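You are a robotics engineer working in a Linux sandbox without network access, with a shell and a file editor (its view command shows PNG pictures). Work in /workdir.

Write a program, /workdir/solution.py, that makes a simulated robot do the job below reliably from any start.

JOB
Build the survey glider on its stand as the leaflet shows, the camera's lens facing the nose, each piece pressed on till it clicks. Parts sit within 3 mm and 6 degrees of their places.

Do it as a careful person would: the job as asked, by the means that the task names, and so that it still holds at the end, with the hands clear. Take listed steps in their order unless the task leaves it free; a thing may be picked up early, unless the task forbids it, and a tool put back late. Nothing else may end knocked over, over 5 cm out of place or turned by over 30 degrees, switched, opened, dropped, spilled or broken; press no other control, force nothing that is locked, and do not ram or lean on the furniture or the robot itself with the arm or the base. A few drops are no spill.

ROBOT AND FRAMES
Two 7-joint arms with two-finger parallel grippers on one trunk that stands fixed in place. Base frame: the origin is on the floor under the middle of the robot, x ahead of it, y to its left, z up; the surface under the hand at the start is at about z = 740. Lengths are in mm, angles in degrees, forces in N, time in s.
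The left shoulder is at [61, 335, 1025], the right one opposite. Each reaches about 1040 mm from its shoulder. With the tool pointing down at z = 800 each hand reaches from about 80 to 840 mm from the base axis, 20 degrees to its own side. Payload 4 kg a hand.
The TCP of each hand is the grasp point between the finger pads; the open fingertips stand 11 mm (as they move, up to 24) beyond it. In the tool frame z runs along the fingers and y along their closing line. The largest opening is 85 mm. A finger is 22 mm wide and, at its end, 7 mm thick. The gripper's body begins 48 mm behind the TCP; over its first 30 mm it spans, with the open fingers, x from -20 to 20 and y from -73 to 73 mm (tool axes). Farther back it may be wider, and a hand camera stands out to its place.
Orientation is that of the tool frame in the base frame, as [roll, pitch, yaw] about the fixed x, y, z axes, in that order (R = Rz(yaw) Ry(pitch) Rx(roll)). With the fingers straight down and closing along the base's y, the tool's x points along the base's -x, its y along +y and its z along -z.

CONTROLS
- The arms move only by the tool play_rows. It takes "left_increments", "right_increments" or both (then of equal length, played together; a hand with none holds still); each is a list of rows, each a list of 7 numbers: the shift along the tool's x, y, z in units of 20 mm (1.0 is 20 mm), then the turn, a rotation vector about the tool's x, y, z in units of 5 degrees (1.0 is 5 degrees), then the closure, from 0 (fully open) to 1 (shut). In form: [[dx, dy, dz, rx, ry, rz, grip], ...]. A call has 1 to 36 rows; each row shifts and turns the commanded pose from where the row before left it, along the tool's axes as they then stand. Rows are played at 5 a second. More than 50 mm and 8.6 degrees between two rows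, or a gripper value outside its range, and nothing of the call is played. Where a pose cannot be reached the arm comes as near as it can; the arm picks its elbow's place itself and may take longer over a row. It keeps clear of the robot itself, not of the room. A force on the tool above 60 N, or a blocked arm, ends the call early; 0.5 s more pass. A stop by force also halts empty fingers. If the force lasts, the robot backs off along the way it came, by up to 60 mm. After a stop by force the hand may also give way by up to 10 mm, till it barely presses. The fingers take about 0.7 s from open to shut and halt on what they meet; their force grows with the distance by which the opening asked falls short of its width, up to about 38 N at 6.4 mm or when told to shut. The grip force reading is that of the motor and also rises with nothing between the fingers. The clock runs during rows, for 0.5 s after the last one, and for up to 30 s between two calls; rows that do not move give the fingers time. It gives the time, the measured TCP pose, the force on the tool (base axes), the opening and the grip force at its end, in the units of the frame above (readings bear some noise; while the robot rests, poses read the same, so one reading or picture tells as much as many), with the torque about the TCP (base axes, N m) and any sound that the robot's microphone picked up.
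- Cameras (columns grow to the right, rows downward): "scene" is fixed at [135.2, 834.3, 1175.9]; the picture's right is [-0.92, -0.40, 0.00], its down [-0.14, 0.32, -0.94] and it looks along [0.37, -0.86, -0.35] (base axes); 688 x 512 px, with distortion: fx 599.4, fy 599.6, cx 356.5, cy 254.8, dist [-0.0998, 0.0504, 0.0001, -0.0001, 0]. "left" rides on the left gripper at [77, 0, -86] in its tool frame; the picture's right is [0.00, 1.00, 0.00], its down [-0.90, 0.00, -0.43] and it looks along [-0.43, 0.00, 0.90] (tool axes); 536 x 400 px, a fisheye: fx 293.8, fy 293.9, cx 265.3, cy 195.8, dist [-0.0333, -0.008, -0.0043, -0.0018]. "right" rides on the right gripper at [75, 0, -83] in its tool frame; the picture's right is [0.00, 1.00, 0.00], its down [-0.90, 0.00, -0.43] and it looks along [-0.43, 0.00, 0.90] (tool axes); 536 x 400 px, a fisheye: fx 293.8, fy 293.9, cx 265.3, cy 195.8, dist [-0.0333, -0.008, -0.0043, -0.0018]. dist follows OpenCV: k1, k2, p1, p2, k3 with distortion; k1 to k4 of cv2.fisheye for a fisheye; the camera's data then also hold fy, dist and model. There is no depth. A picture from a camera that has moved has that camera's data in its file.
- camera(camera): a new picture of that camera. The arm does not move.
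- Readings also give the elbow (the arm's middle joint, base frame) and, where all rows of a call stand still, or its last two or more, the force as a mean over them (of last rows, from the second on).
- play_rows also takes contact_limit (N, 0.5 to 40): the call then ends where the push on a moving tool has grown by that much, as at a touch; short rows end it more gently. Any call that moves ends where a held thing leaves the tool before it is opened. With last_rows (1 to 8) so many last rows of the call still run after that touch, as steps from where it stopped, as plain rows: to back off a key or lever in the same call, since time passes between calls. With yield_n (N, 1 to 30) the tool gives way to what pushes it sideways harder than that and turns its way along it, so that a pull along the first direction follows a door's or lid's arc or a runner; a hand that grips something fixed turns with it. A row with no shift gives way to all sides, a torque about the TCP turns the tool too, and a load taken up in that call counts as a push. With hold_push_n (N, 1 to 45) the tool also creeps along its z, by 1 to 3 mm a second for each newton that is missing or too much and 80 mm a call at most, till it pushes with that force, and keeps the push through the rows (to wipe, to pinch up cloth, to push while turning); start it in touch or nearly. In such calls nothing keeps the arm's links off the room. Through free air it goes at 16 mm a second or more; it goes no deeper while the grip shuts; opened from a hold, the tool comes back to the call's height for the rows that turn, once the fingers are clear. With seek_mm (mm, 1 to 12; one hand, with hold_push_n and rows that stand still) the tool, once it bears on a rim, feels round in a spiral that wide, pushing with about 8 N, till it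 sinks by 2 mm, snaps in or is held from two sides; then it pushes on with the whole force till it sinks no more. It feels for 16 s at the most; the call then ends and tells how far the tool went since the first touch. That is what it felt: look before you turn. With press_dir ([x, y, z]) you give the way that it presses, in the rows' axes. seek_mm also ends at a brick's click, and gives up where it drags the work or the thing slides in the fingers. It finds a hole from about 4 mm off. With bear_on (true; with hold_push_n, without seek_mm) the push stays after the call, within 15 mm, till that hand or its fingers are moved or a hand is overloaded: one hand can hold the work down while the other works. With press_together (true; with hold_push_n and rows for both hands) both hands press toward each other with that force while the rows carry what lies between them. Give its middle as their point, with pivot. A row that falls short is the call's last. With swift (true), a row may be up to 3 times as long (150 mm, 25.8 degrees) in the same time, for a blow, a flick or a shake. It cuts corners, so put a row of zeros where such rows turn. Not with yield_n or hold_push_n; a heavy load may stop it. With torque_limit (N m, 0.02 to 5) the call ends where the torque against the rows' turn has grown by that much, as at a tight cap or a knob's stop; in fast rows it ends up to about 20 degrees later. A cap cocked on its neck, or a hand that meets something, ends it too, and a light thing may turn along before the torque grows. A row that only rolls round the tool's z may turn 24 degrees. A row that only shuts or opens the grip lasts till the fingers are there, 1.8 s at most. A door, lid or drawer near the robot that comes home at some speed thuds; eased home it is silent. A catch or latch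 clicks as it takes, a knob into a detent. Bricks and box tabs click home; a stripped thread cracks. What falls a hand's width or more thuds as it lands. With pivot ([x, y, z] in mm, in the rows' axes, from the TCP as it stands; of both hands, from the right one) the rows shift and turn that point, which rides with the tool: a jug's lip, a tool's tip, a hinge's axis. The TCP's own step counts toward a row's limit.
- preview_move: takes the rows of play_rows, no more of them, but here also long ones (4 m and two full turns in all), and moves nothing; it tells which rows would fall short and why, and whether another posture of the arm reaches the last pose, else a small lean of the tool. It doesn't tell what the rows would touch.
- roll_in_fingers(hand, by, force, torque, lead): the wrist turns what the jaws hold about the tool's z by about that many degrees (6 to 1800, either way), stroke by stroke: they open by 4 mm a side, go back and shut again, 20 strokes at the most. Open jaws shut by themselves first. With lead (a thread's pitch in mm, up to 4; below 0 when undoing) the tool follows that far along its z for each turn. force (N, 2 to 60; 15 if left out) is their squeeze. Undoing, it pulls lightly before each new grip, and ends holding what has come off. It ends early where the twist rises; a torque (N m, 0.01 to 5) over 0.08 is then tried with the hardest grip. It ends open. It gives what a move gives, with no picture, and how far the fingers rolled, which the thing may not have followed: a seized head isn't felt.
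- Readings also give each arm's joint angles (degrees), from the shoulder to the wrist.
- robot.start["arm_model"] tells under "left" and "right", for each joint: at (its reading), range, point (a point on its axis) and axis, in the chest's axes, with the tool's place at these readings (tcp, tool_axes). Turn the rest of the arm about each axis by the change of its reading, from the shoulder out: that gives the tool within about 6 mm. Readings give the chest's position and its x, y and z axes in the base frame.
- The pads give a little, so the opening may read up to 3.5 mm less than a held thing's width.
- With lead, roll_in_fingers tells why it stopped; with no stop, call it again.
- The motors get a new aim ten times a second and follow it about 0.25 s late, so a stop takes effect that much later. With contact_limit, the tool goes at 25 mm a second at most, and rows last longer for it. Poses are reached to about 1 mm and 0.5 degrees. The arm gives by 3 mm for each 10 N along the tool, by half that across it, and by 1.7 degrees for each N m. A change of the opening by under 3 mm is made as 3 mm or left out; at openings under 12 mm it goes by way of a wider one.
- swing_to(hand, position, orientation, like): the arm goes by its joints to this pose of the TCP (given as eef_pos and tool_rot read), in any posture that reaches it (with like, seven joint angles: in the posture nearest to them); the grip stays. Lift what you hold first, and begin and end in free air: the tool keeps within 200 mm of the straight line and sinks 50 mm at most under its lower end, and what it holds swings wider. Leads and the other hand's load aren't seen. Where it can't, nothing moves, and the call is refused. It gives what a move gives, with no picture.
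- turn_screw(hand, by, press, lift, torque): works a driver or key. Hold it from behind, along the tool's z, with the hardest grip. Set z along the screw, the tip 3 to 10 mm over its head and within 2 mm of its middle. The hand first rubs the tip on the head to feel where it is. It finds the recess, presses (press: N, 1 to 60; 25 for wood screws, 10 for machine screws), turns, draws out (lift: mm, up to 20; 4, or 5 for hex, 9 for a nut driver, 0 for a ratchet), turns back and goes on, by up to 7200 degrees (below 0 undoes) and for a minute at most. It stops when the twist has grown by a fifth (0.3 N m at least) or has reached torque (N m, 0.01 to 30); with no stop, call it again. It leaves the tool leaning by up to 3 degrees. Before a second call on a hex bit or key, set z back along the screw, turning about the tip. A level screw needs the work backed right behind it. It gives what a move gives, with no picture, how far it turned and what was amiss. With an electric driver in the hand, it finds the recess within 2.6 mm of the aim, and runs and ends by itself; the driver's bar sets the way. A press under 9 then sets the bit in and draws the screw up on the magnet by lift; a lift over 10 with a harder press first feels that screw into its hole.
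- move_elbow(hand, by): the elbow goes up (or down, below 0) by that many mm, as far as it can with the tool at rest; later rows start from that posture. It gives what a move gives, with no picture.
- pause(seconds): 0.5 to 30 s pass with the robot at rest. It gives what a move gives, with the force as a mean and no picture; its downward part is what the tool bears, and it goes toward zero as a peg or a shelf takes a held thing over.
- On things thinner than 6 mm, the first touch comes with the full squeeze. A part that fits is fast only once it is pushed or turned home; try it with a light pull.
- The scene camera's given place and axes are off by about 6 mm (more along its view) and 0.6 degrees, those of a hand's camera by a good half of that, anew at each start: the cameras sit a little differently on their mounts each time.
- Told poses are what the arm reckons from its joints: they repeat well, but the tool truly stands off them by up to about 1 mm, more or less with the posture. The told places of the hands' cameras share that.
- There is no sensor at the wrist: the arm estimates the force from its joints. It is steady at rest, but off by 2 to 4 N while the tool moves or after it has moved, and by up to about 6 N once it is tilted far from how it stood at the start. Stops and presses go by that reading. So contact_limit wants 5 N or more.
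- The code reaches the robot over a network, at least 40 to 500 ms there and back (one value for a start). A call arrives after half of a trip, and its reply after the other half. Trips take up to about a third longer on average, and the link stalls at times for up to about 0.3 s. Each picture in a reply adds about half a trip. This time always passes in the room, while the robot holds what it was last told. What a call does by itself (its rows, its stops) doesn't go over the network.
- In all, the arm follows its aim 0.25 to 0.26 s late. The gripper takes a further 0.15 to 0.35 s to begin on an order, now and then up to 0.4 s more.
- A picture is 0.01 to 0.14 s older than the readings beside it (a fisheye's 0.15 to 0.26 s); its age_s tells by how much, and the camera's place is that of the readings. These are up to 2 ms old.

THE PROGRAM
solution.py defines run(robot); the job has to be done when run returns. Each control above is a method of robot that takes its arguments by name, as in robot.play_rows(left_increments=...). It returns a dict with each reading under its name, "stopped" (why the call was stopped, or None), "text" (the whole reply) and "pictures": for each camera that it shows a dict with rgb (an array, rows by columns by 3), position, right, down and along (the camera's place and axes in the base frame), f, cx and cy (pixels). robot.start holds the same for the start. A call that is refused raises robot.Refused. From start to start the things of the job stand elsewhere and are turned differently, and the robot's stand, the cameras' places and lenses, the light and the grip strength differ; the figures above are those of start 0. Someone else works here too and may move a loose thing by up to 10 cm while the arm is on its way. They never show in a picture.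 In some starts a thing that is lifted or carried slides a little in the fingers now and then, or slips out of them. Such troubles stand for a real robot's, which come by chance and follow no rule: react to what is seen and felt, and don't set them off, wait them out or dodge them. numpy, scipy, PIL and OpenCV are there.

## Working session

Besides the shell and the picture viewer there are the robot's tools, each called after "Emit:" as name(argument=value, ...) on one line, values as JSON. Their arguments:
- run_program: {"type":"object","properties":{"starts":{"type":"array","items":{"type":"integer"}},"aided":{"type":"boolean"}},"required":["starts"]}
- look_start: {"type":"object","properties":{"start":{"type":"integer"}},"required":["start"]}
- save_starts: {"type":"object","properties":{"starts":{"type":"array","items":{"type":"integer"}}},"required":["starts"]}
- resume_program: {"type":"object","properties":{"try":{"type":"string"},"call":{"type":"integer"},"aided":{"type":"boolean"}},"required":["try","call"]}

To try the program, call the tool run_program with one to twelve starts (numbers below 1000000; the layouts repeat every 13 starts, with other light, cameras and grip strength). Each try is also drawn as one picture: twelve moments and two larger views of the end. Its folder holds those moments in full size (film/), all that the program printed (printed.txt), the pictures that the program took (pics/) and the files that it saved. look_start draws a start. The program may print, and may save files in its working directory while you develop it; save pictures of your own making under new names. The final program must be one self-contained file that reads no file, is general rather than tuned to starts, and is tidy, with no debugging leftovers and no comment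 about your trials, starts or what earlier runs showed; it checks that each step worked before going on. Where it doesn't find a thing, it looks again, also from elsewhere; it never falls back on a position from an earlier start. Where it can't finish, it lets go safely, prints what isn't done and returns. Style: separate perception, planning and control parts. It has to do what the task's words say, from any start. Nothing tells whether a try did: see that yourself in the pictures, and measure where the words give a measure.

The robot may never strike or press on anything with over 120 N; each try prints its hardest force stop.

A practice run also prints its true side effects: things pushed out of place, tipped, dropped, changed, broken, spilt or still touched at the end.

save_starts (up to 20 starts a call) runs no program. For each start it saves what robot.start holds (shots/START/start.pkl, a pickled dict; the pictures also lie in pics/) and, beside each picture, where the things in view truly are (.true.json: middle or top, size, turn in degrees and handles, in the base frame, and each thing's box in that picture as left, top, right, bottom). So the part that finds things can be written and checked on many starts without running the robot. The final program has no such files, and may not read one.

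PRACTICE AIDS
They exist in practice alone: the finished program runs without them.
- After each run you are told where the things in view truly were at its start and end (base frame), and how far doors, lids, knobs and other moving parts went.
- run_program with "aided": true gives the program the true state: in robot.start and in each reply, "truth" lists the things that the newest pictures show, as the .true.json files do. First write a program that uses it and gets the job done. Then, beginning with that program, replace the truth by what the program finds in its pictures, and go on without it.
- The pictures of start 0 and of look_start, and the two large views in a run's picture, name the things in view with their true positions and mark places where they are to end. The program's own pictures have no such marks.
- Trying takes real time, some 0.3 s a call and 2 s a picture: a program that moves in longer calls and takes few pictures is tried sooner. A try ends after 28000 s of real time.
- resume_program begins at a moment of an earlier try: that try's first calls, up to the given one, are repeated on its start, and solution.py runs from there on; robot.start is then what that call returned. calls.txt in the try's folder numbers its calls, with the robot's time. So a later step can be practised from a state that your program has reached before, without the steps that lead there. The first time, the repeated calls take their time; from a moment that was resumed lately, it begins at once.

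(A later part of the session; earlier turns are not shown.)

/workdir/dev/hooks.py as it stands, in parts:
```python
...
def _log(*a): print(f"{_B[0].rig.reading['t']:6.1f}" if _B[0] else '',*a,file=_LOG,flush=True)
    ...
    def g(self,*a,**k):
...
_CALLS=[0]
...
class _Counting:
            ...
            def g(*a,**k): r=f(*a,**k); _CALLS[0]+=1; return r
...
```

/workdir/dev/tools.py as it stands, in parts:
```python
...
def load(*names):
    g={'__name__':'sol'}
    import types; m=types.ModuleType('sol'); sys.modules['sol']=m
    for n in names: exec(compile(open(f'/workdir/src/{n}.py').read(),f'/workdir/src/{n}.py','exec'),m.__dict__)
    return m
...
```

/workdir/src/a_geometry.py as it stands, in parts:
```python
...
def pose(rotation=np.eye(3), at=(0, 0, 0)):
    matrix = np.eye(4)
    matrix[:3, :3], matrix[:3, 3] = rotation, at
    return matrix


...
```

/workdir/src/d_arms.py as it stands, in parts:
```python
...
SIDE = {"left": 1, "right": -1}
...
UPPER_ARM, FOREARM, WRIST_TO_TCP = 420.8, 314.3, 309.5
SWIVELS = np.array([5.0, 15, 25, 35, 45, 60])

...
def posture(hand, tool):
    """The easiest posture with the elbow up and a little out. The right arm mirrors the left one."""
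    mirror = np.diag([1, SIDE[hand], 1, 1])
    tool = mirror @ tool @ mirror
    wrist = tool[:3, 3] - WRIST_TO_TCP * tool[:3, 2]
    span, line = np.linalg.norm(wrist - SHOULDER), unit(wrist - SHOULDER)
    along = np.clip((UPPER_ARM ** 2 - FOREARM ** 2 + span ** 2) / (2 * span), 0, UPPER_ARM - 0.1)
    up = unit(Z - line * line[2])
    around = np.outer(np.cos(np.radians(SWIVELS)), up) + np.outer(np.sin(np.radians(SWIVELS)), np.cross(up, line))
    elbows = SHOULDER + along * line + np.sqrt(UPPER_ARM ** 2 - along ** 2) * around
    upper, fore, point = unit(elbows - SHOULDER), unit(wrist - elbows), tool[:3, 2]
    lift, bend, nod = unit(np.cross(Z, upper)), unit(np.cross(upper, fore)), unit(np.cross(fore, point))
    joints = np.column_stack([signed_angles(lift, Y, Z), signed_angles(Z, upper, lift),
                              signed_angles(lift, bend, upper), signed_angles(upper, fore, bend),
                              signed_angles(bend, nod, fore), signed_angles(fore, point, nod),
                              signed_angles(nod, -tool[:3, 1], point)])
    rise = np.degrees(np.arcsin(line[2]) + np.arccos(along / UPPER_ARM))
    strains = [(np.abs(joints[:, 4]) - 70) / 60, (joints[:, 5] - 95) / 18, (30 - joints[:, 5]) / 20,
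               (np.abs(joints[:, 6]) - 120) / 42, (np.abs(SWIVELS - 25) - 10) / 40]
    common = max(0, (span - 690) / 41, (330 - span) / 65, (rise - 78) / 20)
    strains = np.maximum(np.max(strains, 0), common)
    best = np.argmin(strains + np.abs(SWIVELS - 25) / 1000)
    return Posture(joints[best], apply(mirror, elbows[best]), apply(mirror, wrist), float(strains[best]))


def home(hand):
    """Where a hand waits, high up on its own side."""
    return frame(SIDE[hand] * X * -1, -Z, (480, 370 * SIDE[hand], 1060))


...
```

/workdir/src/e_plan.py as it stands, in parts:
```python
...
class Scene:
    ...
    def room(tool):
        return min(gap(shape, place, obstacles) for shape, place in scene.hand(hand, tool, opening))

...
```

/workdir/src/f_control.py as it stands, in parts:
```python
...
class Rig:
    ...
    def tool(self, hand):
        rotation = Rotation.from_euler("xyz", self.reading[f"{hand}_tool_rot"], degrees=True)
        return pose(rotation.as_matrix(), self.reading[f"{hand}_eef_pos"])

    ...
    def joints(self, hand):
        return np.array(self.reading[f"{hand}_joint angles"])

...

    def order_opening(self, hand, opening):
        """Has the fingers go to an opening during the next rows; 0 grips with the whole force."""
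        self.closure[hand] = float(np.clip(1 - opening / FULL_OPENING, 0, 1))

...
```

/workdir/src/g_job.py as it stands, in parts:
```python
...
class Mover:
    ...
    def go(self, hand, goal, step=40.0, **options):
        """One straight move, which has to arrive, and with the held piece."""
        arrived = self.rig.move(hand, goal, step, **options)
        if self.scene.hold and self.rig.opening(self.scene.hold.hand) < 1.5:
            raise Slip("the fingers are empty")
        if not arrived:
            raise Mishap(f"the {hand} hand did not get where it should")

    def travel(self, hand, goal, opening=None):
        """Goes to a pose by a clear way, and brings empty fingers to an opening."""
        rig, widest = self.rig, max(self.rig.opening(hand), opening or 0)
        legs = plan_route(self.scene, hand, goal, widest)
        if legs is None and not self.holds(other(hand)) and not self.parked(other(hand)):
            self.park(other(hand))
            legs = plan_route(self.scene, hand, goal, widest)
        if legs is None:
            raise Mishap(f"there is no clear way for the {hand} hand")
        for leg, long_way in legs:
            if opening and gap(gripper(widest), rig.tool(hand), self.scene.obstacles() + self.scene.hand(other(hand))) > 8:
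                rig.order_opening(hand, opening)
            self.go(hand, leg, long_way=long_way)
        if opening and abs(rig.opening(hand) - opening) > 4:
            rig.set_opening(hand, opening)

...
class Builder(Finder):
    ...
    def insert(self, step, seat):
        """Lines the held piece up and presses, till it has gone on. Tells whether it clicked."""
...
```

```bash
cd /workdir; cat dev/hooks.py dev/build.py dev/lay.py; cat src/c3_measure.py; ls runs/011_start3; cat runs/011_start3/calls.txt | sed -n 50,70p | cut -c1-200
```

```text
# ---- DEV HOOKS ----
import pickle as _pk, time as _tm, traceback as _tb, os as _os
_LOG=open('log.txt','w'); _N=[0]; _B=[None]; _FITS=[]
def _log(*a): print(f"{_B[0].rig.reading['t']:6.1f}" if _B[0] else '',*a,file=_LOG,flush=True)
def _p(T): return f"{np.round(T[:3,3],1).tolist()}"
def _draw(traces,px=300,pad=14):
    traces=[t for t in traces if len(t.points)]
    if not traces: return np.zeros((px,px,3),np.uint8)
    v=traces[0].view; U=traces[0].pixels(); c=(U.min(0)+U.max(0))/2; half=max(45,(U.max(0)-U.min(0)).max()/2+pad+(25 if len(traces)>1 else 0)); s=px/2/half
    M=np.array([[s,0,px/2-s*c[0]],[0,s,px/2-s*c[1]]])
    im=cv2.warpAffine(v.rgb,M,(px,px),flags=cv2.INTER_CUBIC); im=(255*np.clip(im/260,0,1)**.75).astype(np.uint8)[:,:,::-1].copy()
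    for t in traces:
        for u,e,w in zip(t.pixels(),t.edges,t.trust):
            q=u*s+M[:,2]; cv2.circle(im,(int(q[0]*8),int(q[1]*8)),6,(255,0,255) if t is traces[0] else (255,160,0),-1,cv2.LINE_AA,3)
    return im
def _shot(tag,bodies):
    views=[]
    for t in bodies[0].traces or []:
        if t.view not in views: views.append(t.view)
    for v in views[-2:]:
        im=_draw([t for b in bodies for t in b.traces if t.view is v]); _N[0]+=1
        txt=f"{_N[0]} {tag} "+' '.join(f'{b.support:.2f}' for b in bodies)
        cv2.putText(im,txt,(4,14),0,.45,(0,0,0),3); cv2.putText(im,txt,(4,14),0,.45,(255,255,255),1)
        cv2.imwrite(f'ov_{_N[0]:04d}.jpg',im,[1,88])
    return _N[0]
_fit0=fit
def fit(bodies,*a,**k):
    _fit0(bodies,*a,**k); _FITS.append(list(bodies)); del _FITS[:-40]
def _wrap(cls,name,before=None,after=None):
    f=getattr(cls,name)
    def g(self,*a,**k):
        c=_tm.process_time(); st=before(self,*a,**k) if before else None
        try: r=f(self,*a,**k)
        except Exception as e:
            if not getattr(e,'_l',0): e._l=1; _log('  EXC',name,repr(e))
            if after and name.startswith('sight'): after(self,None,st,*a,**k)
            raise
        if after: after(self,r,st,*a,**k)
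        return r
    setattr(cls,name,g)
def _g(g): return f"{g.grip.tips}{'XYZ'[np.abs(g.grip.closing).argmax()]} lean{g.family[1]}"
def _mv(self,r,st,hand,goal,*a,**k):
    d=apart(self.tool(hand),goal); dj=np.abs(self.joints(hand)-posture(hand,self.tool(hand)).joints).max()
    if not r or self.reading['stopped'] or dj>45 or d[0]>2: _log('   move',hand,_p(goal),'off',np.round(d,1),'dj',round(dj),self.joints(hand).round().tolist(),self.reading['stopped'] or '', [l for l in self.reading['text'].split('\n') if 'reach' in l or 'heard' in l])
_wrap(Rig,'move',after=_mv)
_wrap(Rig,'swing',after=lambda s,r,st,h,g:_log('   swing',h,r))
_play0=Rig.play
def _play(self,hand,rows,**o):
    t0=self.tool(hand)
    try: return _play0(self,hand,rows,**o)
    finally:
        R=self.reading; hl=[l for l in R['text'].split('\n') if 'heard' in l or 'since the first' in l]
        if 'hold_push_n' in o: _log('   PRESS',o['hold_push_n'],o.get('seek_mm'),'moved',(self.tool(hand)[:3,3]-t0[:3,3]).round(1),'F',R[hand+'_contact_force'],'w',R[hand+'_grip_width'],hl,(R['stopped'] or '')[:130])
        elif hl or np.linalg.norm(R[hand+'_contact_force'])>9 or 'left the' in (R['stopped'] or ''): _log('   note',hand,_p(self.tool(hand)),'F',R[hand+'_contact_force'],'w',R[hand+'_grip_width'],hl,R['stopped'] or '')
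Rig.play=_play
_wrap(Builder,'carry_out',before=lambda s,step:(_log('==',step.name,f'cpu {_tm.process_time():.0f}'),_save(s)))
_wrap(Builder,'take',before=lambda s,p,q=None:_log(' take',p.hand,p.piece.kind.name,_p(p.piece.place),_g(p.grasp),f'c{p.cost:.1f} open{p.opening:.0f}','' if q else 'ASIDE'))
_wrap(Builder,'hand_over',before=lambda s,m:_log(' hand_over',_p(m.place),_g(m.grasp),f'c{m.cost:.1f}'))
_wrap(Builder,'put_down',before=lambda s:_log(' put_down'))
_wrap(Builder,'search',before=lambda s:_log(' search',[p.kind.name for p in s.scene.missing()]))
_wrap(Builder,'seat',before=lambda s,step,seat:_log(' seat',s.scene.hold.hand,_p(s.scene.base@seat)))
_wrap(Builder,'close_on',after=lambda s,r,st,h,k,t,w:_log('  closed',h,s.rig.opening(h),'for',w))
def _idf(s,r,st,views,least): 
    for p in st:
        _log('  found' if p.place is not None else '  not found',p.kind.name,_p(p.place) if p.place is not None else '',p.place[2,:3].round(2) if p.place is not None else '')
_wrap(Builder,'identify',before=lambda s,*a:s.scene.missing(),after=_idf)
_rm0=remeasure; _RM=[]
def remeasure(kind,place,views,blockers):
    b=_rm0(kind,place,views,blockers); _RM.append((kind,place,b)); return b
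_tr0=Builder.track
def _track(s,target,views):
    del _RM[:]
    try: _tr0(s,target,views)
    finally:
        if _RM:
            k,p,b=_RM[0]; n=_shot('track',[b]); _log(f'  track#{n}',' | '.join(f"{k.name} {b.support:.2f}/{support_in(b,views[-1]):.2f} d{(apply(b.place,k.shape.centre)-apply(p,k.shape.centre)).round(1).tolist()} a{apart(p,b.place)[1]:.0f}" for k,p,b in _RM[:4]))
Builder.track=_track
_hb0=held_body; _HB=[None]
def held_body(*a): _HB[0]=_hb0(*a); return _HB[0]
_rp0=reversed_pin; _RP=['']
def reversed_pin(body,*a):
    r=_rp0(body,*a); _RP[0]=f' flip{_FITS.pop()[0].evidence-body.evidence:.0f}'; return r
def _sh(s,r,st,*hands,with_glider=False):
    H=s.scene.hold; bs=_FITS[-1] if len(hands)>1 else [_HB[0]]; n=_shot('held',bs); d=H.inside@inverse(st[0]); x=''
    if with_glider and s.scene.base is not None:
        rel=inverse(s.scene.base)@bs[0].place; x=f" base d{(s.scene.base[:3,3]-st[1][:3,3]).round(1).tolist()} piece@{_p(rel)} tilt{angle(rel[:3,2],Z):.1f} yaw{np.degrees(np.arctan2(rel[1,0],rel[0,0])):.1f}"
    _log(f'  held#{n}',''.join(h[0] for h in hands),[round(b.support,2) for b in bs],f'own{_HB[0].support:.2f}',(apply(d,15*Z)-15*Z).round(1).tolist(),turn_between(np.eye(4),d).round(1).tolist(),x+_RP[0]); _RP[0]=''
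_wrap(Builder,'sight_held',before=lambda s,*a,**k:(s.scene.hold.inside.copy(),s.scene.base),after=_sh)
_sb0=seated_body
def seated_body(step,place,views,blockers):
    g=_FITS[-1][0]; b=_sb0(step,place,views,blockers); n=_shot('seated',[b,g]); _log(f'  seated#{n}',round(b.support,2),round(g.support,2),_p(inverse(place)@b.place),turn_between(place,b.place).round(1).tolist()); return b
_CALLS=[0]
def _save(s):
    sc=s.scene
    st=dict(call=_CALLS[0],board=sc.board,leaflet=sc.leaflet,base=sc.base,done=len(STEPS)-len(sc.to_do),loose=[(p.kind.name,p.place) for p in sc.loose],told=s.eyes.told,mount=s.eyes.mount,green=s.eyes.green,aim=s.rig.aim,closure=s.rig.closure)
    _pk.dump(st,open(f'state_{st["done"]:02d}.pkl','wb')); _log('   state',st['done'],'call',_CALLS[0])
class _Counting:
    def __init__(s,r): s.__dict__['r']=r
    def __getattr__(s,n):
        f=getattr(s.r,n)
        if n in('play_rows','swing_to','camera','pause','preview_move','move_elbow'):
            def g(*a,**k): r=f(*a,**k); _CALLS[0]+=1; return r
            return g
        return f
_init0=Builder.__init__
def _init(s,robot):
    if _STATE:
        st=_pk.loads(_STATE); _CALLS[0]=st['call']
        r=robot.play_rows(left_increments=[[0]*6+[st['closure']['left']]]); r['pictures']={h:robot.camera(camera=h)['pictures'][h] for h in SIDE}; robot.__dict__['start']=r
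    _init0(s,robot); _B[0]=s
    if _STATE:
        sc=s.scene; sc.board,sc.leaflet,sc.base=st['board'],st['leaflet'],st['base']; sc.built+=[(q.kind,q.seat) for q in STEPS[:st['done']]]; sc.to_do=STEPS[st['done']:]
        sc.loose=[Piece([k for k in KINDS if k.name==n][0],p) for n,p in st['loose']]; s.eyes.told,s.eyes.mount,s.eyes.green=st['told'],st['mount'],st['green']; s.rig.aim,s.rig.closure=st['aim'],st['closure']; s.survey=lambda:None
    if _UNTIL: s.scene.to_do=[q for q in s.scene.to_do]
Builder.__init__=_init
_co0=Builder.carry_out
def _co(s,step):
    if _UNTIL is not None and STEPS.index(step)>=_UNTIL: _save(s); raise GiveUp('dev stop')
    return _co0(s,step)
Builder.carry_out=_co
_run0=run
def run(robot):
    try: _run0(_Counting(robot))
    except Exception: _tb.print_exc(file=_LOG); _LOG.flush(); raise
    _log('end cpu',round(_tm.process_time()))
"""build.py [final] | [until N] [state FILE]"""
import sys
names=['a_geometry','b_models','c_vision','c2_search','c3_measure','d_arms','e_plan','f_control','g_job']
s=''.join(open(f'/workdir/src/{n}.py').read() for n in names)
import re
s=re.sub(r'\n{2,}# =====',r'\n\n\n# =====',s)
a=sys.argv[1:]
if 'final' not in a:
    until=int(a[a.index('until')+1]) if 'until' in a else None
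    state=open(a[a.index('state')+1],'rb').read() if 'state' in a else None
    s+=f'\n_UNTIL={until}\n_STATE={state!r}\n'+open('/workdir/dev/hooks.py').read()
open('/workdir/solution.py','w').write(s); compile(s,'solution.py','exec'); print(len(s.split('\n')),'lines')
import json,glob,sys
for s in map(int,sys.argv[1:]):
    print('---',s)
    th={}
    for c in ['scene','left','right']:
        d=json.load(open(f'shots/{s}/pics/000_{c}.true.json'))
        for t in d['things']:
            th[(t['name'],tuple(t.get('centre',t.get('top',[]))))]=t
    for k,t in th.items(): print('  ',*[v for k,v in t.items() if k not in('box','size')])


# ======================================================================================================
# Perception: measuring a held or seated piece
# ======================================================================================================

OTHER_ARM_SLACK = (2, 2, 2, 0.25, 0.25, 0.25)


def support_in(body, view):
    """The share of a fitted body's outline that lies on edges in one of its views; 1 if that shows too little."""
    part, traces = copy.copy(body), [trace for trace in body.traces or () if trace.view is view]
    if traces:
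        rate(part, traces)
    return part.support if traces and part.seen > 60 else 1.0


def held_body(kind, tool, inside, views, blockers):
    """The fitted body of a piece in the fingers of a hand. It can slide and tip only along the pads."""
    def fitted(start):
        body = Body(kind.shape, tool @ start, (5, 0.8, 5, 2, 10, 4), tool[:3, :3], apply(inverse(start), 15 * Z))
        fit([body], views, blockers, reaches=(10, 5, 3, 2))
        return body

    best = fitted(inside)
    for slide in (shift(8 * X), shift(-8 * X), shift(8 * Z), turn(15 * Y, 15 * Z), turn(-15 * Y, 15 * Z)):
        if best.support < 0.6:
            rival = fitted(slide @ inside)
            best = rival if rival.evidence > best.evidence + 8 else best
    return best


def reversed_pin(body, views, blockers):
    """The body of a long pin with its ends changed over, if the collar fits better that way; else None."""
    rival = Body(body.shape, end_over_end(LONG_PIN, body.place), (1, 1, 1, 1, 1, 1))
    fit([rival], views, blockers, reaches=(3, 2))
    return rival if rival.evidence > body.evidence + 12 else None


@functools.lru_cache(None)
def assembly(parts):
    """One shape for some (kind, seat), in the beam's frame."""
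    return Shape([Solid(solid.colour, solid.corners + seat, 3 if solid.radius > 60 else 2)
                  for kind, seat in parts for solid in kind.shape.solids])


def glider_body(built, base):
    """The stand with all that is built on it, to be fitted. It stands level on the board."""
    level = frame(base[:3, 1], Z, (*base[:2, 3], BOARD_TOP + POST_HEIGHT))
    return Body(assembly(tuple(built)), level, (8, 8, 1.5, 0.4, 0.4, 3), pivot=(0, 0, 0))


def seated_body(step, place, views, blockers):
    """The fitted body of a piece that should sit at a pose, but may stand anywhere up its stroke."""
    best = None
    for height in np.arange(0, step.stroke + 5, 7):
        if best is None or best.support < 0.6:
            body = Body(step.kind.shape, shift(height * Z) @ place, (2, 2, 5, 2, 2, 4), pivot=(0, 0, 0))
            fit([body], views, blockers, reaches=(8, 4, 3, 2))
            best = body if best is None or body.evidence > best.evidence + 8 else best
    return best
calls.txt
film
film.png
log.txt
ov_0001.jpg
ov_0002.jpg
ov_0003.jpg
ov_0004.jpg
ov_0005.jpg
ov_0006.jpg
ov_0007.jpg
ov_0008.jpg
ov_0009.jpg
ov_0010.jpg
ov_0011.jpg
ov_0012.jpg
ov_0013.jpg
ov_0014.jpg
ov_0015.jpg
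ov_0016.jpg
pics
printed.txt
solution.py
state_00.pkl
state_01.pkl
50 118.8 s camera
51 120.9 s play_rows
52 121.1 s camera
53 124.0 s play_rows
54 125.7 s play_rows
55 127.4 s play_rows
56 127.7 s camera
57 131.2 s play_rows
58 132.6 s play_rows
59 133.8 s play_rows
60 135.1 s play_rows
61 136.4 s play_rows
62 137.7 s play_rows
63 139.0 s play_rows
64 140.3 s play_rows
65 141.6 s play_rows
66 142.9 s play_rows
67 146.2 s play_rows
68 147.9 s play_rows
69 149.6 s play_rows
70 151.2 s play_rows
```

```bash
cd /workdir; cat dev/tools.py | head -40; cat > /tmp/p1.py <<'E'
import sys; sys.path.insert(0,'dev')
import pickle, numpy as np
exec(open('src/a_geometry.py').read()); exec(open('src/d_arms.py').read())
for n in (0,3,5):
    st=pickle.load(open(f'shots/{n}/start.pkl','rb'))
    for h in SIDE:
        T=pose(Rotation.from_euler('xyz',st[h+'_tool_rot'],degrees=True).as_matrix(),st[h+'_eef_pos'])
        print(n,h,st[h+'_eef_pos'],st[h+'_tool_rot'],st[h+'_joint angles'],st[h+'_elbow'],'|',posture(h,T).joints.round(),posture(h,T).elbow.round())
        print('  home',posture(h,home(h)).joints.round())
st=pickle.load(open(f'shots/0/start.pkl','rb'))
for h in SIDE:
    print(h, st['arm_model'][h])
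E
OMP_NUM_THREADS=1 python3 /tmp/p1.py
```

```text
import sys,pickle,json,os,time
sys.path[:0]=['/workdir/src','/workdir/dev']
import numpy as np, cv2
def load(*names):
    g={'__name__':'sol'}
    import types; m=types.ModuleType('sol'); sys.modules['sol']=m
    for n in names: exec(compile(open(f'/workdir/src/{n}.py').read(),f'/workdir/src/{n}.py','exec'),m.__dict__)
    return m
def told(p):
    M=np.array([p['right'],p['down'],p['along']],float); u,_,v=np.linalg.svd(M); T=np.eye(4); T[:3,:3]=(u@v).T; T[:3,3]=p['position']; return T
def draw(traces,px=330,pad=12,gamma=.75):
    traces=[t for t in traces if len(t.points)]
    if not traces: return np.zeros((px,px,3),np.uint8)
    v=traces[0].view; U=np.vstack([t.pixels() for t in traces]); c=(U.min(0)+U.max(0))/2; half=(U.max(0)-U.min(0)).max()/2+pad; s=px/2/half
    M=np.array([[s,0,px/2-s*c[0]],[0,s,px/2-s*c[1]]])
    im=cv2.warpAffine(v.rgb,M,(px,px),flags=cv2.INTER_CUBIC); im=(255*np.clip(im/260,0,1)**gamma).astype(np.uint8)[:,:,::-1].copy()
    for t in traces:
        for u,e,w in zip(t.pixels(),t.edges,t.trust):
            q=u*s+M[:,2]; cv2.circle(im,(int(q[0]*8),int(q[1]*8)),7,(255,0,255),-1,cv2.LINE_AA,3)
            if w>.2: q=e*s+M[:,2]; cv2.circle(im,(int(q[0]*8),int(q[1]*8)),5,(0,255,255),-1,cv2.LINE_AA,3)
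    return im
def grid(ims,f,n=6):
    ims=list(ims)
    while len(ims)%n: ims.append(ims[0]*0)
    cv2.imwrite(f,np.vstack([np.hstack(ims[i:i+n]) for i in range(0,len(ims),n)]))
def label(im,t): cv2.putText(im,t,(4,14),0,.45,(0,0,0),3); cv2.putText(im,t,(4,14),0,.45,(255,255,255),1); return im
from scipy.spatial.transform import Rotation as _R
def toolpose(r,h):
    T=np.eye(4); T[:3,:3]=_R.from_euler('xyz',r[h+'_tool_rot'],degrees=True).as_matrix(); T[:3,3]=r[h+'_eef_pos']; return T
NAMES={'glider stand':'stand','fuselage beam':'beam','long jumbo pin':'long pin','short jumbo pin':'short pin','tail fin':'fin'}
def truth(start):
    s=start if os.path.exists(f'shots/{start}') else start%13; th={}
    for c in ['scene','left','right']:
        for t in json.load(open(f'shots/{s}/pics/000_{c}.true.json'))['things']:
            if 'centre' in t: th[(t['name'],tuple(t['centre']))]={**t,'name':NAMES.get(t['name'],t['name'])}
    return list(th.values())
def make_views(S,A,cal=True):
    out=[]
    for h in('left','right'):
        B=[s for s in A if s['cam']==h]
0 left [448.3, 99.9, 1074.9] [180.0, 0.0, -180.0] [14.5, 21.3, -24.3, 76.7, 8.6, 83.8, 141.8] [206.9, 298.0, 1418.0] | [ -6.  30. -64.  77.  27.  89. 125.] [ 269.  358. 1390.]
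  home [-44.  23. -58.  86.  19.  82.  76.]
0 right [410.7, -206.4, 1078.1] [180.0, 0.1, -179.9] [-32.5, 21.3, -72.6, 89.9, 20.4, 83.8, 138.9] [179.1, -417.0, 1419.1] | [-37.  30. -92.  91.  31.  90. 125.] [ 231. -464. 1388.]
  home [-44.  23. -58.  86.  19.  82.  76.]
3 left [449.3, 95.0, 1044.1] [-180.0, -0.1, 180.0] [14.0, 22.7, -25.5, 80.7, 9.7, 78.8, 140.4] [217.0, 297.1, 1414.2] | [ -6.  31. -63.  81.  28.  84. 123.] [ 279.  357. 1384.]
  home [-44.  23. -58.  86.  19.  82.  76.]
3 right [495.1, -353.4, 1060.2] [179.9, 0.0, -179.7] [40.1, 27.0, 68.7, 84.5, -25.3, 85.6, -151.3] [215.9, -210.9, 1396.9] | [-48.  43. -92.  83.  43.  96. 142.] [ 251. -548. 1334.]
  home [-44.  23. -58.  86.  19.  82.  76.]
5 left [457.2, 47.5, 1004.4] [180.0, 0.0, 180.0] [23.0, 27.8, -19.8, 79.6, 9.4, 74.3, 136.8] [240.8, 260.0, 1398.0] | [  4.  36. -57.  80.  30.  80. 119.] [ 307.  319. 1366.]
  home [-44.  23. -58.  86.  19.  82.  76.]
5 right [496.8, -382.1, 1030.6] [180.0, 0.1, 180.0] [30.2, 24.7, 56.0, 87.7, -20.8, 78.5, -152.5] [220.2, -246.2, 1405.1] | [-52.  45. -91.  87.  45.  93. 144.] [ 243. -568. 1324.]
  home [-44.  23. -58.  86.  19.  82.  76.]
left {'at': [14.48, 21.32, -24.26, 76.74, 8.63, 83.8, 141.78], 'range': [[-175.0, 175.0], [-126.0, 126.0], [-175.0, 175.0], [2.0, 145.0], [-175.0, 175.0], [-117.0, 117.0], [-175.0, 175.0]], 'point': [[60.0, 330.0, -128.4], [61.3, 335.2, 0.0], [137.0, 322.2, 196.0], [207.2, 298.1, 392.9], [366.2, 164.9, 371.1], [448.9, 99.7, 359.6], [448.6, 99.6, 192.1]], 'axis': [[0.0, 0.0, -1.0], [0.2501, 0.9682, 0.0], [0.352, -0.0909, 0.9316], [0.5986, 0.787, -0.1494], [0.7811, -0.6149, -0.109], [0.6185, 0.7858, -0.0002], [-0.0009, 0.0005, -1.0]], 'slides': [False, False, False, False, False, False, False], 'tcp': [448.5, 99.7, 50.1], 'tool_axes':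 [[-1.0, -0.0002, 0.0009], [-0.0002, 1.0, 0.0005], [-0.0009, 0.0005, -1.0]]}
right {'at': [-32.52, 21.31, -72.57, 89.87, 20.41, 83.8, 138.93], 'range': [[-175.0, 175.0], [-126.0, 126.0], [-175.0, 175.0], [2.0, 145.0], [-175.0, 175.0], [-117.0, 117.0], [-175.0, 175.0]], 'point': [[60.0, -330.0, -128.4], [57.1, -334.5, 0.0], [118.2, -381.0, 196.0], [178.9, -417.5, 394.2], [331.2, -276.5, 374.2], [410.5, -207.1, 362.8], [410.5, -206.8, 195.4]], 'axis': [[0.0, 0.0, 1.0], [0.5376, 0.8432, 0.0], [-0.3065, 0.1954, -0.9316], [-0.5884, 0.7304, 0.3468], [-0.749, -0.654, 0.1067], [-0.6577, 0.7533, 0.0], [-0.001, -0.0009, 1.0]], 'slides': [False, False, False, False, False, False, False], 'tcp': [410.7, -206.7, 53.3], 'tool_axes': [[-1.0, -0.0009, -0.001], [-0.0009, 1.0, 0.0009], [0.001, 0.0009, -1.0]]}
```

View /workdir/runs/011_start3/film.png

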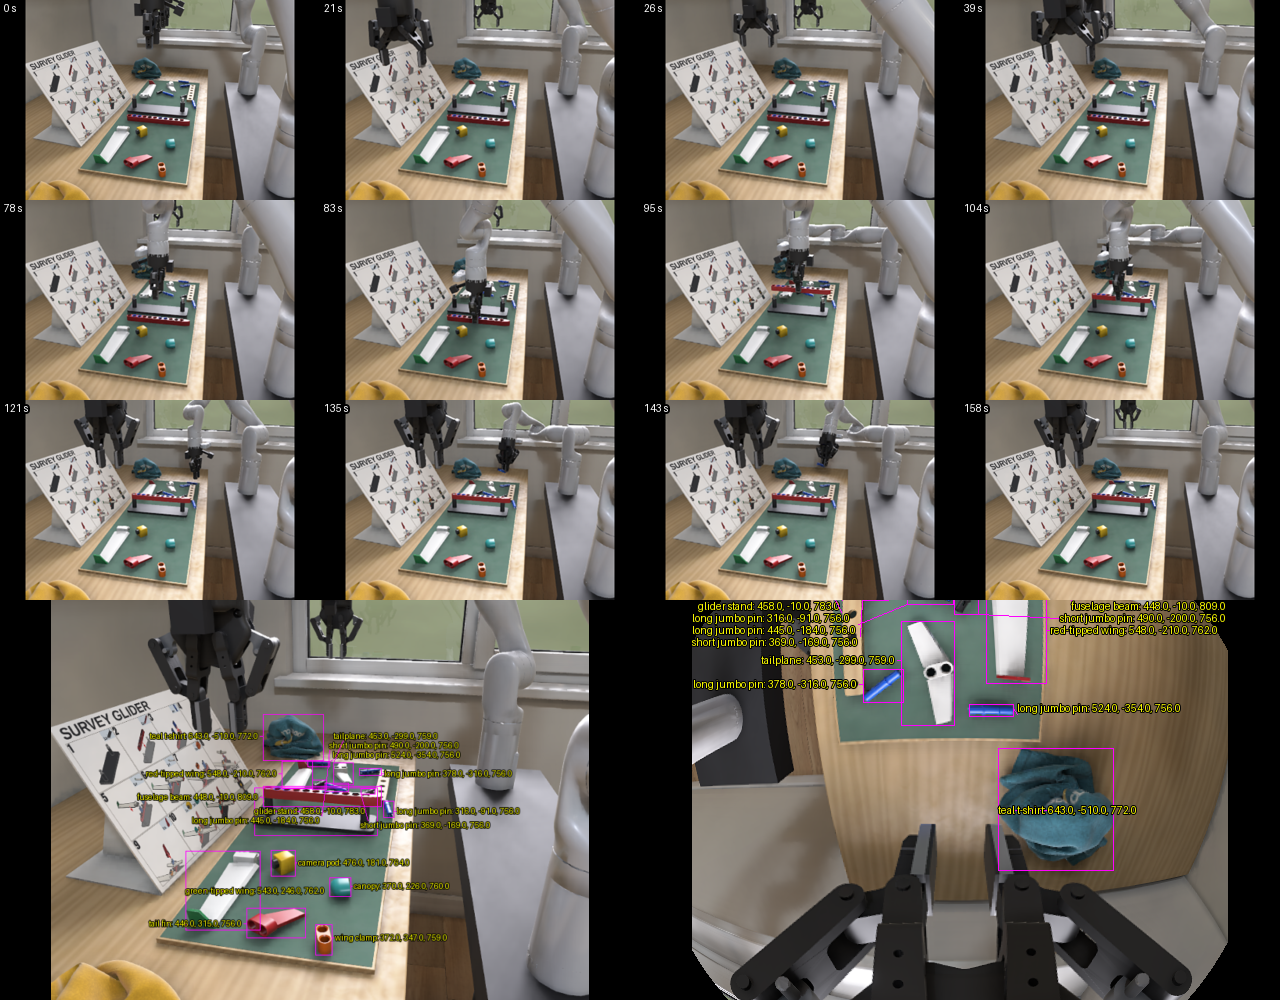

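```bash
cd /workdir; cat > /tmp/p2.py <<'E'
import pickle, numpy as np, cv2, json
ims=[]
for n in range(13):
    st=pickle.load(open(f'shots/{n}/start.pkl','rb')); p=st['pictures']['scene']
    th=[t for t in json.load(open(f'shots/{n}/pics/000_scene.true.json'))['things'] if 'leaf' in t['name'] or 'stand' in t['name'] or 'tray' in t['name'] or 'board' in t['name']]
    print(n,np.round(p['position']),np.round(p['along'],2),[(t['name'],t.get('centre')) for t in th], st['left_elbow'],st['right_elbow'])
    im=cv2.resize(p['rgb'][:,:,::-1],(400,298),interpolation=cv2.INTER_AREA); cv2.putText(im,str(n),(5,20),0,.7,(0,0,255),2); ims.append(im)
while len(ims)%4: ims.append(ims[0]*0)
cv2.imwrite('v/a.png',np.vstack([np.hstack(ims[i:i+4]) for i in range(0,len(ims),4)]))
E
python3 /tmp/p2.py
```

```text
0 [ 135.  834. 1176.] [ 0.37 -0.86 -0.35] [('glider stand', [508.0, 40.0, 783.0]), ('glider board', [500.0, 40.0, 750.0])] [206.9, 298.0, 1418.0] [179.1, -417.0, 1419.1]
1 [  91.  829. 1065.] [ 0.44 -0.86 -0.24] [('glider stand', [508.0, -10.0, 783.0]), ('glider board', [500.0, -10.0, 750.0])] [268.1, 389.2, 1386.2] [250.1, -442.8, 1383.0]
2 [  39.  625. 1066.] [ 0.67 -0.71 -0.22] [('glider stand', [658.0, -10.0, 783.0]), ('glider board', [650.0, -10.0, 750.0])] [183.9, 322.2, 1426.8] [250.9, -434.1, 1384.9]
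3 [ 277.  816. 1169.] [ 0.17 -0.9  -0.4 ] [('glider stand', [458.0, -10.0, 783.0]), ('glider board', [450.0, -10.0, 750.0])] [217.0, 297.1, 1414.2] [215.9, -210.9, 1396.9]
4 [ 134.  846. 1149.] [ 0.36 -0.87 -0.33] [('glider stand', [508.0, 40.0, 783.0]), ('glider board', [500.0, 40.0, 750.0])] [278.9, 311.1, 1383.0] [222.0, -508.0, 1370.2]
5 [ 269.  841. 1090.] [ 0.15 -0.94 -0.31] [('glider stand', [458.0, -60.0, 783.0]), ('glider board', [450.0, -60.0, 750.0])] [240.8, 260.0, 1398.0] [220.2, -246.2, 1405.1]
6 [ -80.  936. 1153.] [ 0.4  -0.86 -0.32] [('glider stand', [394.0, 86.0, 783.0]), ('glider board', [388.0, 99.0, 750.0])] [164.0, 336.0, 1432.8] [184.8, -413.0, 1418.0]
7 [-772. 1685. 1377.] [ 0.53 -0.82 -0.23] [('glider stand', [374.0, -30.0, 783.0])] [297.8, 237.8, 1358.8] [256.9, -241.1, 1385.9]
8 [ 271.  765. 1263.] [ 0.22 -0.84 -0.5 ] [('glider stand', [467.0, -21.0, 783.0])] [219.0, 274.0, 1410.0] [249.9, -511.1, 1354.0]
9 [   8.  785. 1135.] [ 0.5  -0.8  -0.32] [('glider stand', [458.0, -10.0, 783.0]), ('glider board', [450.0, -10.0, 750.0])] [230.0, 286.2, 1406.9] [210.9, -255.1, 1410.9]
10 [  62. 1120. 1166.] [ 0.29 -0.92 -0.26] [('glider stand', [408.0, -60.0, 783.0]), ('glider board', [400.0, -60.0, 750.0])] [165.0, 265.1, 1426.9] [201.0, -517.1, 1375.0]
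11 [-110. 1410. 1452.] [ 0.31 -0.88 -0.37] [('glider stand', [458.0, -60.0, 783.0]), ('glider board', [450.0, -60.0, 750.0])] [299.9, 293.1, 1368.1] [236.1, -471.0, 1380.1]
12 [ 197.  847. 1182.] [ 0.25 -0.89 -0.39] [('glider stand', [458.0, 40.0, 783.0])] [208.0, 315.9, 1418.1] [255.8, -463.8, 1372.1]
```

View /workdir/v/a.png

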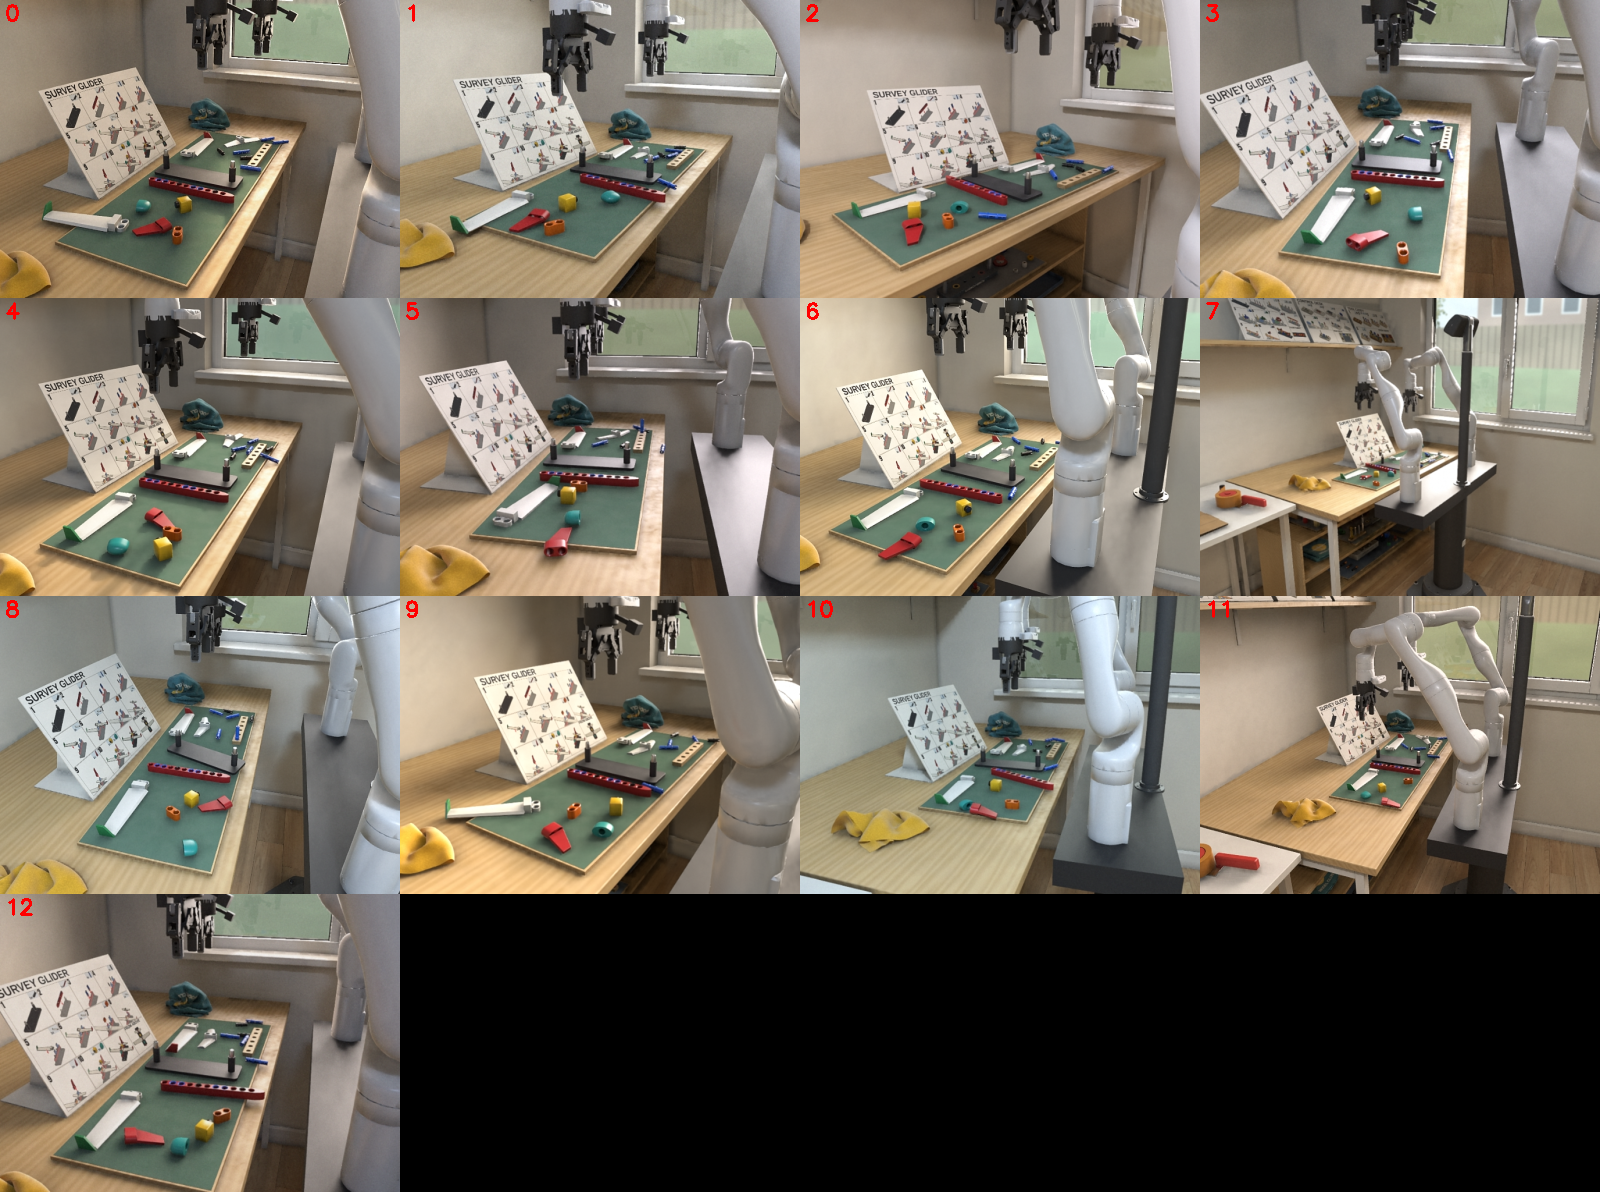

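```bash
cd /workdir; python3 - <<'E'
import re
def sub(f,a,b,n=1):
    s=open(f).read(); assert s.count(a)>=1,(f,a); open(f,'w').write(s.replace(a,b) if n==0 else s.replace(a,b,n))
sub('src/d_arms.py','SWIVELS = np.array([5.0, 15, 25, 35, 45, 60])','SWIVELS = np.array([5.0, 15, 25, 35, 45])\nSIDEWAYS_ROOM = 620.0')
sub('src/d_arms.py','''               (np.abs(joints[:, 6]) - 120) / 42, (np.abs(SWIVELS - 25) - 10) / 40]
    common = max(0, (span - 690) / 41, (330 - span) / 65, (rise - 78) / 20)
''','''               (np.abs(SWIVELS - 25) - 10) / 40, 1 + (np.maximum(elbows[:, 1], wrist[1]) - SIDEWAYS_ROOM) / 50]
    common = max(0, (span - 690) / 41, (330 - span) / 65, (rise - 78) / 20, (abs(joints[2, 6]) - 115) / 40)
''')
sub('src/f_control.py','''    def order_opening(self''','''    def lift_elbow(self, hand):
        """Brings an elbow that has sagged to the side back up, away from the room."""
        sag = posture(hand, self.tool(hand)).elbow[2] - self.reading[f"{hand}_elbow"][2]
        if sag > 60:
            with contextlib.suppress(self.robot.Refused):
                self.reading = self.robot.move_elbow(hand=hand, by=float(sag))

    def order_opening(self''')
sub('src/g_job.py','''            self.go(hand, leg, long_way=long_way)
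''','''            rig.lift_elbow(hand)
            self.go(hand, leg, long_way=long_way)
''')
sub('dev/hooks.py','''def g(*a,**k): r=f(*a,**k); _CALLS[0]+=1; return r''','''def g(*a,**k):
                r=f(*a,**k); _CALLS[0]+=1
                if 'left_elbow' in r: _pk.dump((n,k,{q:v for q,v in r.items() if q!='pictures'}),_JF); _JF.flush()
                if n=='move_elbow': _log('   elbow',k,r[k['hand']+'_joint angles'],r['stopped'] or '')
                return r''')
sub('dev/hooks.py','_CALLS=[0]\n','_CALLS=[0]; _JF=open("calls.pkl","wb")\n')
E
cat dev/plan1.py; OMP_NUM_THREADS=1 python3 dev/plan1.py 2 3 6 | cut -c1-170; python3 dev/build.py until 3
```

```text
from tools import *
S=load('a_geometry','b_models','c_vision','c2_search','d_arms','e_plan'); from sol import *
class Arms:
    def __init__(s): s.t={h:home(h) for h in SIDE}; s.o={h:85 for h in SIDE}
    def tool(s,h): return s.t[h]
    def opening(s,h): return s.o[h]
mount=pose(frame(np.array([-.9,0,-.43]),np.array([-.43,0,.9]))[:3,:3],(77,0,-86))
def g2s(g): return f"g{g.family[0].tips if 1 else ''}{'XYZ'[np.abs(g.grip.closing).argmax()]} l{g.family[1]}"
for st in map(int,sys.argv[1:]):
    board,leaf,res=pickle.load(open(f'v/det{st}.pkl','rb')); arms=Arms(); sc=Scene(arms); sc.board,sc.leaflet=board,leaf
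    for n,p in res:
        if n=='stand': sc.base=p@shift(Z*POST_HEIGHT)
        else: [q for q in sc.loose if q.kind.name==n and q.place is None][0].place=p
    print('== start',st); moved=[]
    def go(h,goal,op=None):
        global line
        t=time.time(); r=plan_route(sc,h,goal,max(arms.o[h],op or 0))
        if r is None and apart(arms.t[other(h)],home(other(h)))[0]>5: line+=' park'; go(other(h),home(other(h))); r=plan_route(sc,h,goal,max(arms.o[h],op or 0))
        0; line+=f" [{'NONE' if r is None else len(r)}{'L' if r and any(l for _,l in r) else ''}{' %.0fs'%(time.time()-t) if time.time()-t>2 else ''}]"; arms.t[h]=goal; arms.o[h]=op or arms.o[h]
    for step in STEPS:
        t0=time.time(); line=f'{step.name[:18]:18}'
        for it in range(12):
            pl=StepPlanner(sc,step)
            if os.environ.get('DBG') and os.environ['DBG'] in step.name: exec(open('dev/dbg2.py').read())
            if not sc.hold:
                mine=[q for q in sc.loose if q.kind is step.kind]; p=pl.pick(mine); aside=overshadowed(sc,step,[q for q in sc.loose if q not in mine and q not in moved])
                if not aside and (not p or p.cost>NUDGING_COST): aside=blocking(sc,mine,[q for q in sc.loose if q not in moved])
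                if aside: p=plan_pick(sc,[aside]); moved.append(aside); line+=' ASIDE '+aside.kind.name
                if not p: line+=' NO PICK'; break
                line+=f" pick {p.hand[0]} {g2s(p.grasp)} c{p.cost:.1f}"; go(other(p.hand),home(other(p.hand)),85); go(p.hand,backed_off(p.tool,p.opening,sc.things()),p.opening)
                sc.hold=Hold(p.hand,p.piece,inverse(p.tool)@p.piece.place,p.grasp.grip); p.piece.place=None; arms.t[p.hand]=shift(Z*35)@p.tool; arms.o[p.hand]=p.grasp.grip.width; continue
            H=sc.hold; h=H.hand
            if not aside and H.grip.use==PRESSING and (s:=pl.seating(h,H.inside,H.grip.width)):
                tool=sc.base@s.seat@inverse(H.inside); line+=f" seat {h[0]} c{s.cost:.1f}"; go(h,shift(Z*(step.stroke+15))@tool)
                v=next(viewpoints(sc,other(h),mount,apply(sc.base@s.seat,Z*(step.stroke+8)),apply(arms.t[h],mount[:3,3])),None)
                if v is None: line+=' NO VIEW'
                else: line+=f" v{posture(other(h),v).strain:.1f}"; go(other(h),v,85)
                if step.kind is BEAM: sc.base=sc.base@s.seat
                sc.to_do.remove(step); sc.built.append((step.kind,step.seat)); sc.loose.remove(H.piece); sc.hold=None; arms.t[h]=shift(Z*70)@tool; arms.o[h]=H.grip.width+10; go(other(h),home(other(h))); break
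            if not aside and H.grip.use and (m:=pl.meeting(h,H.inside,H.grip.width,arms.t[h][:3,3])):
                line+=f" meet {g2s(m.grasp)} c{m.cost:.1f} z{m.place[2,3]:.0f}"; go(h,m.place@inverse(H.inside)); go(other(h),m.place@m.grasp.tool@shift(-Z*65),m.grasp.grip.width+14)
                arms.t[other(h)]=m.place@m.grasp.tool; arms.o[other(h)]=m.grasp.grip.width; arms.t[h]=arms.t[h]@shift(-Z*60); arms.o[h]=H.grip.width+12; sc.hold=Hold(other(h),H.piece,inverse(m.grasp.tool),m.grasp.grip); continue
            _p=StepPlanner.pick
            def pp(self,pcs,*a,**k):
                r=_p(self,pcs,*a,**k)
                if r is None and os.environ.get('PD'): print('fail',pcs[0].place.round(2)[:3].tolist(),(lambda q:q and (q.cost,g2s(q.grasp)))(_p(self,pcs)))
                return r
            StepPlanner.pick=pp; r=plan_put_down(sc); StepPlanner.pick=_p; line+=' PUTDOWN' 
            if r is None: line+=' NONE'; break
            go(h,shift(Z*25)@r@inverse(H.inside)); H.piece.place=r; sc.hold=None
        import re
        if os.environ.get('ALL') or re.search(r'NO|PUT|c([5-9]|\d\d)\.|l-?[12]0|\ds\]',line) or time.time()-t0>6: print(line,f'({time.time()-t0:.0f}s)',flush=True)
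== start 2
long pin in hole 3 pick r g(0, -4.5, 5)X l0 c3.0 [1] [1] meet g(0, 0, 23)Y l10 c0.8 z828 [1] [1] seat l c0.2 [1] v0.0 [1] [1] (2s)
long pin in hole 4 pick r g(0, -4.5, 5)X l0 c3.1 [1] [1] meet g(0, 0, 23)Y l10 c0.7 z828 [1] [1] seat l c0.2 [1] v0.0 [1] [1L] (2s)
long pin in hole 9 pick r g(0, -4.5, 5)X l10 c3.9 [1] [1] meet g(0, 0, 23)Y l0 c0.5 z825 [1] [1] seat l c0.0 [2] v0.0 [1] [1L] (2s)
short pin in hole  pick r g(0, -4.5, 5)X l0 c3.4 [1] [1] meet g(0, 0, 23)Y l20 c1.1 z862 [1] [1] seat l c0.3 [2] v0.0 [1] [1L] (2s)
green-tipped wing  ASIDE red-tipped wing pick r g(-2.5, 75, 1.5)X l0 c0.4 [1] [1] PUTDOWN [1] ASIDE tailplane pick r g(0, 0, 8.5)Y l0 c0.3 [1] [1] PUTDOWN [1] pick l g(0,
red-tipped wing    NO PICK (10s)
wing clamp         pick l g(0, 0, 4)Y l10 c1.1 [1] [1] seat l c0.2 [2] v0.0 [1] [1] (5s)
canopy             pick l g(0, -7, 7)X l0 c4.2 [1] [1] meet g(0, 0, 3)Y l20 c1.9 z837 [1] [2] seat r c0.3 [2] v0.0 [1] [1] (2s)
== start 3
long pin in hole 9 pick r g(0, -4.5, 5)X l-20 c5.6 [1] [1] meet g(0, 0, 23)Y l-10 c1.1 z823 [1] [1] seat l c0.2 [2] v0.1 [1] [1] (2s)
green-tipped wing  ASIDE camera pod pick l g(3.75, 0, 8)X l0 c0.1 [1] [1] PUTDOWN [1] pick l g(0, -6, 4)X l0 c0.0 [1] [2] seat l c0.0 [2] v0.0 [2] [2] (3s)
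camera pod         pick l g(0, 0, 5)Y l-20 c1.7 [1] [2] seat l c0.3 [2] v0.0 [1] [1] (1s)
== start 6
long pin in hole 9 pick l g(0, -4.5, 5)X l0 c3.8 [1] [1] meet g(0, 0, 23)Y l0 c0.6 z833 [1] [1L] seat r c0.0 park [1] [2L 3s] v0.0 [1L] [1L] (7s)
short pin in hole  pick l g(0, -4.5, 5)X l0 c3.5 [1] [1] meet g(0, 0, 23)Y l0 c0.5 z838 [1] [1L] seat r c0.0 park [1] [1L 2s] v0.0 [1L] [1L] (7s)
green-tipped wing  ASIDE red-tipped wing pick l g(0, 6, 4)X l0 c0.1 [1] [2] PUTDOWN [1] ASIDE tailplane pick r g(0, 0, 8.5)Y l0 c0.3 [2] [1] PUTDOWN [1] pick l g(0, -6, 4
red-tipped wing    pick r g(-2.5, 75, 1.5)X l0 c9.7 [1] [1] PUTDOWN [1] pick l g(0, 6, 4)X l-20 c3.3 [1] [NONE] seat l c1.3 [2] v0.0 [1] [1] (3s)
wing clamp         pick l g(0, 0, 4)Y l-20 c2.2 [1] [1] seat l c0.3 [2] v0.0 [1L] [1L] (2s)
2146 lines
```

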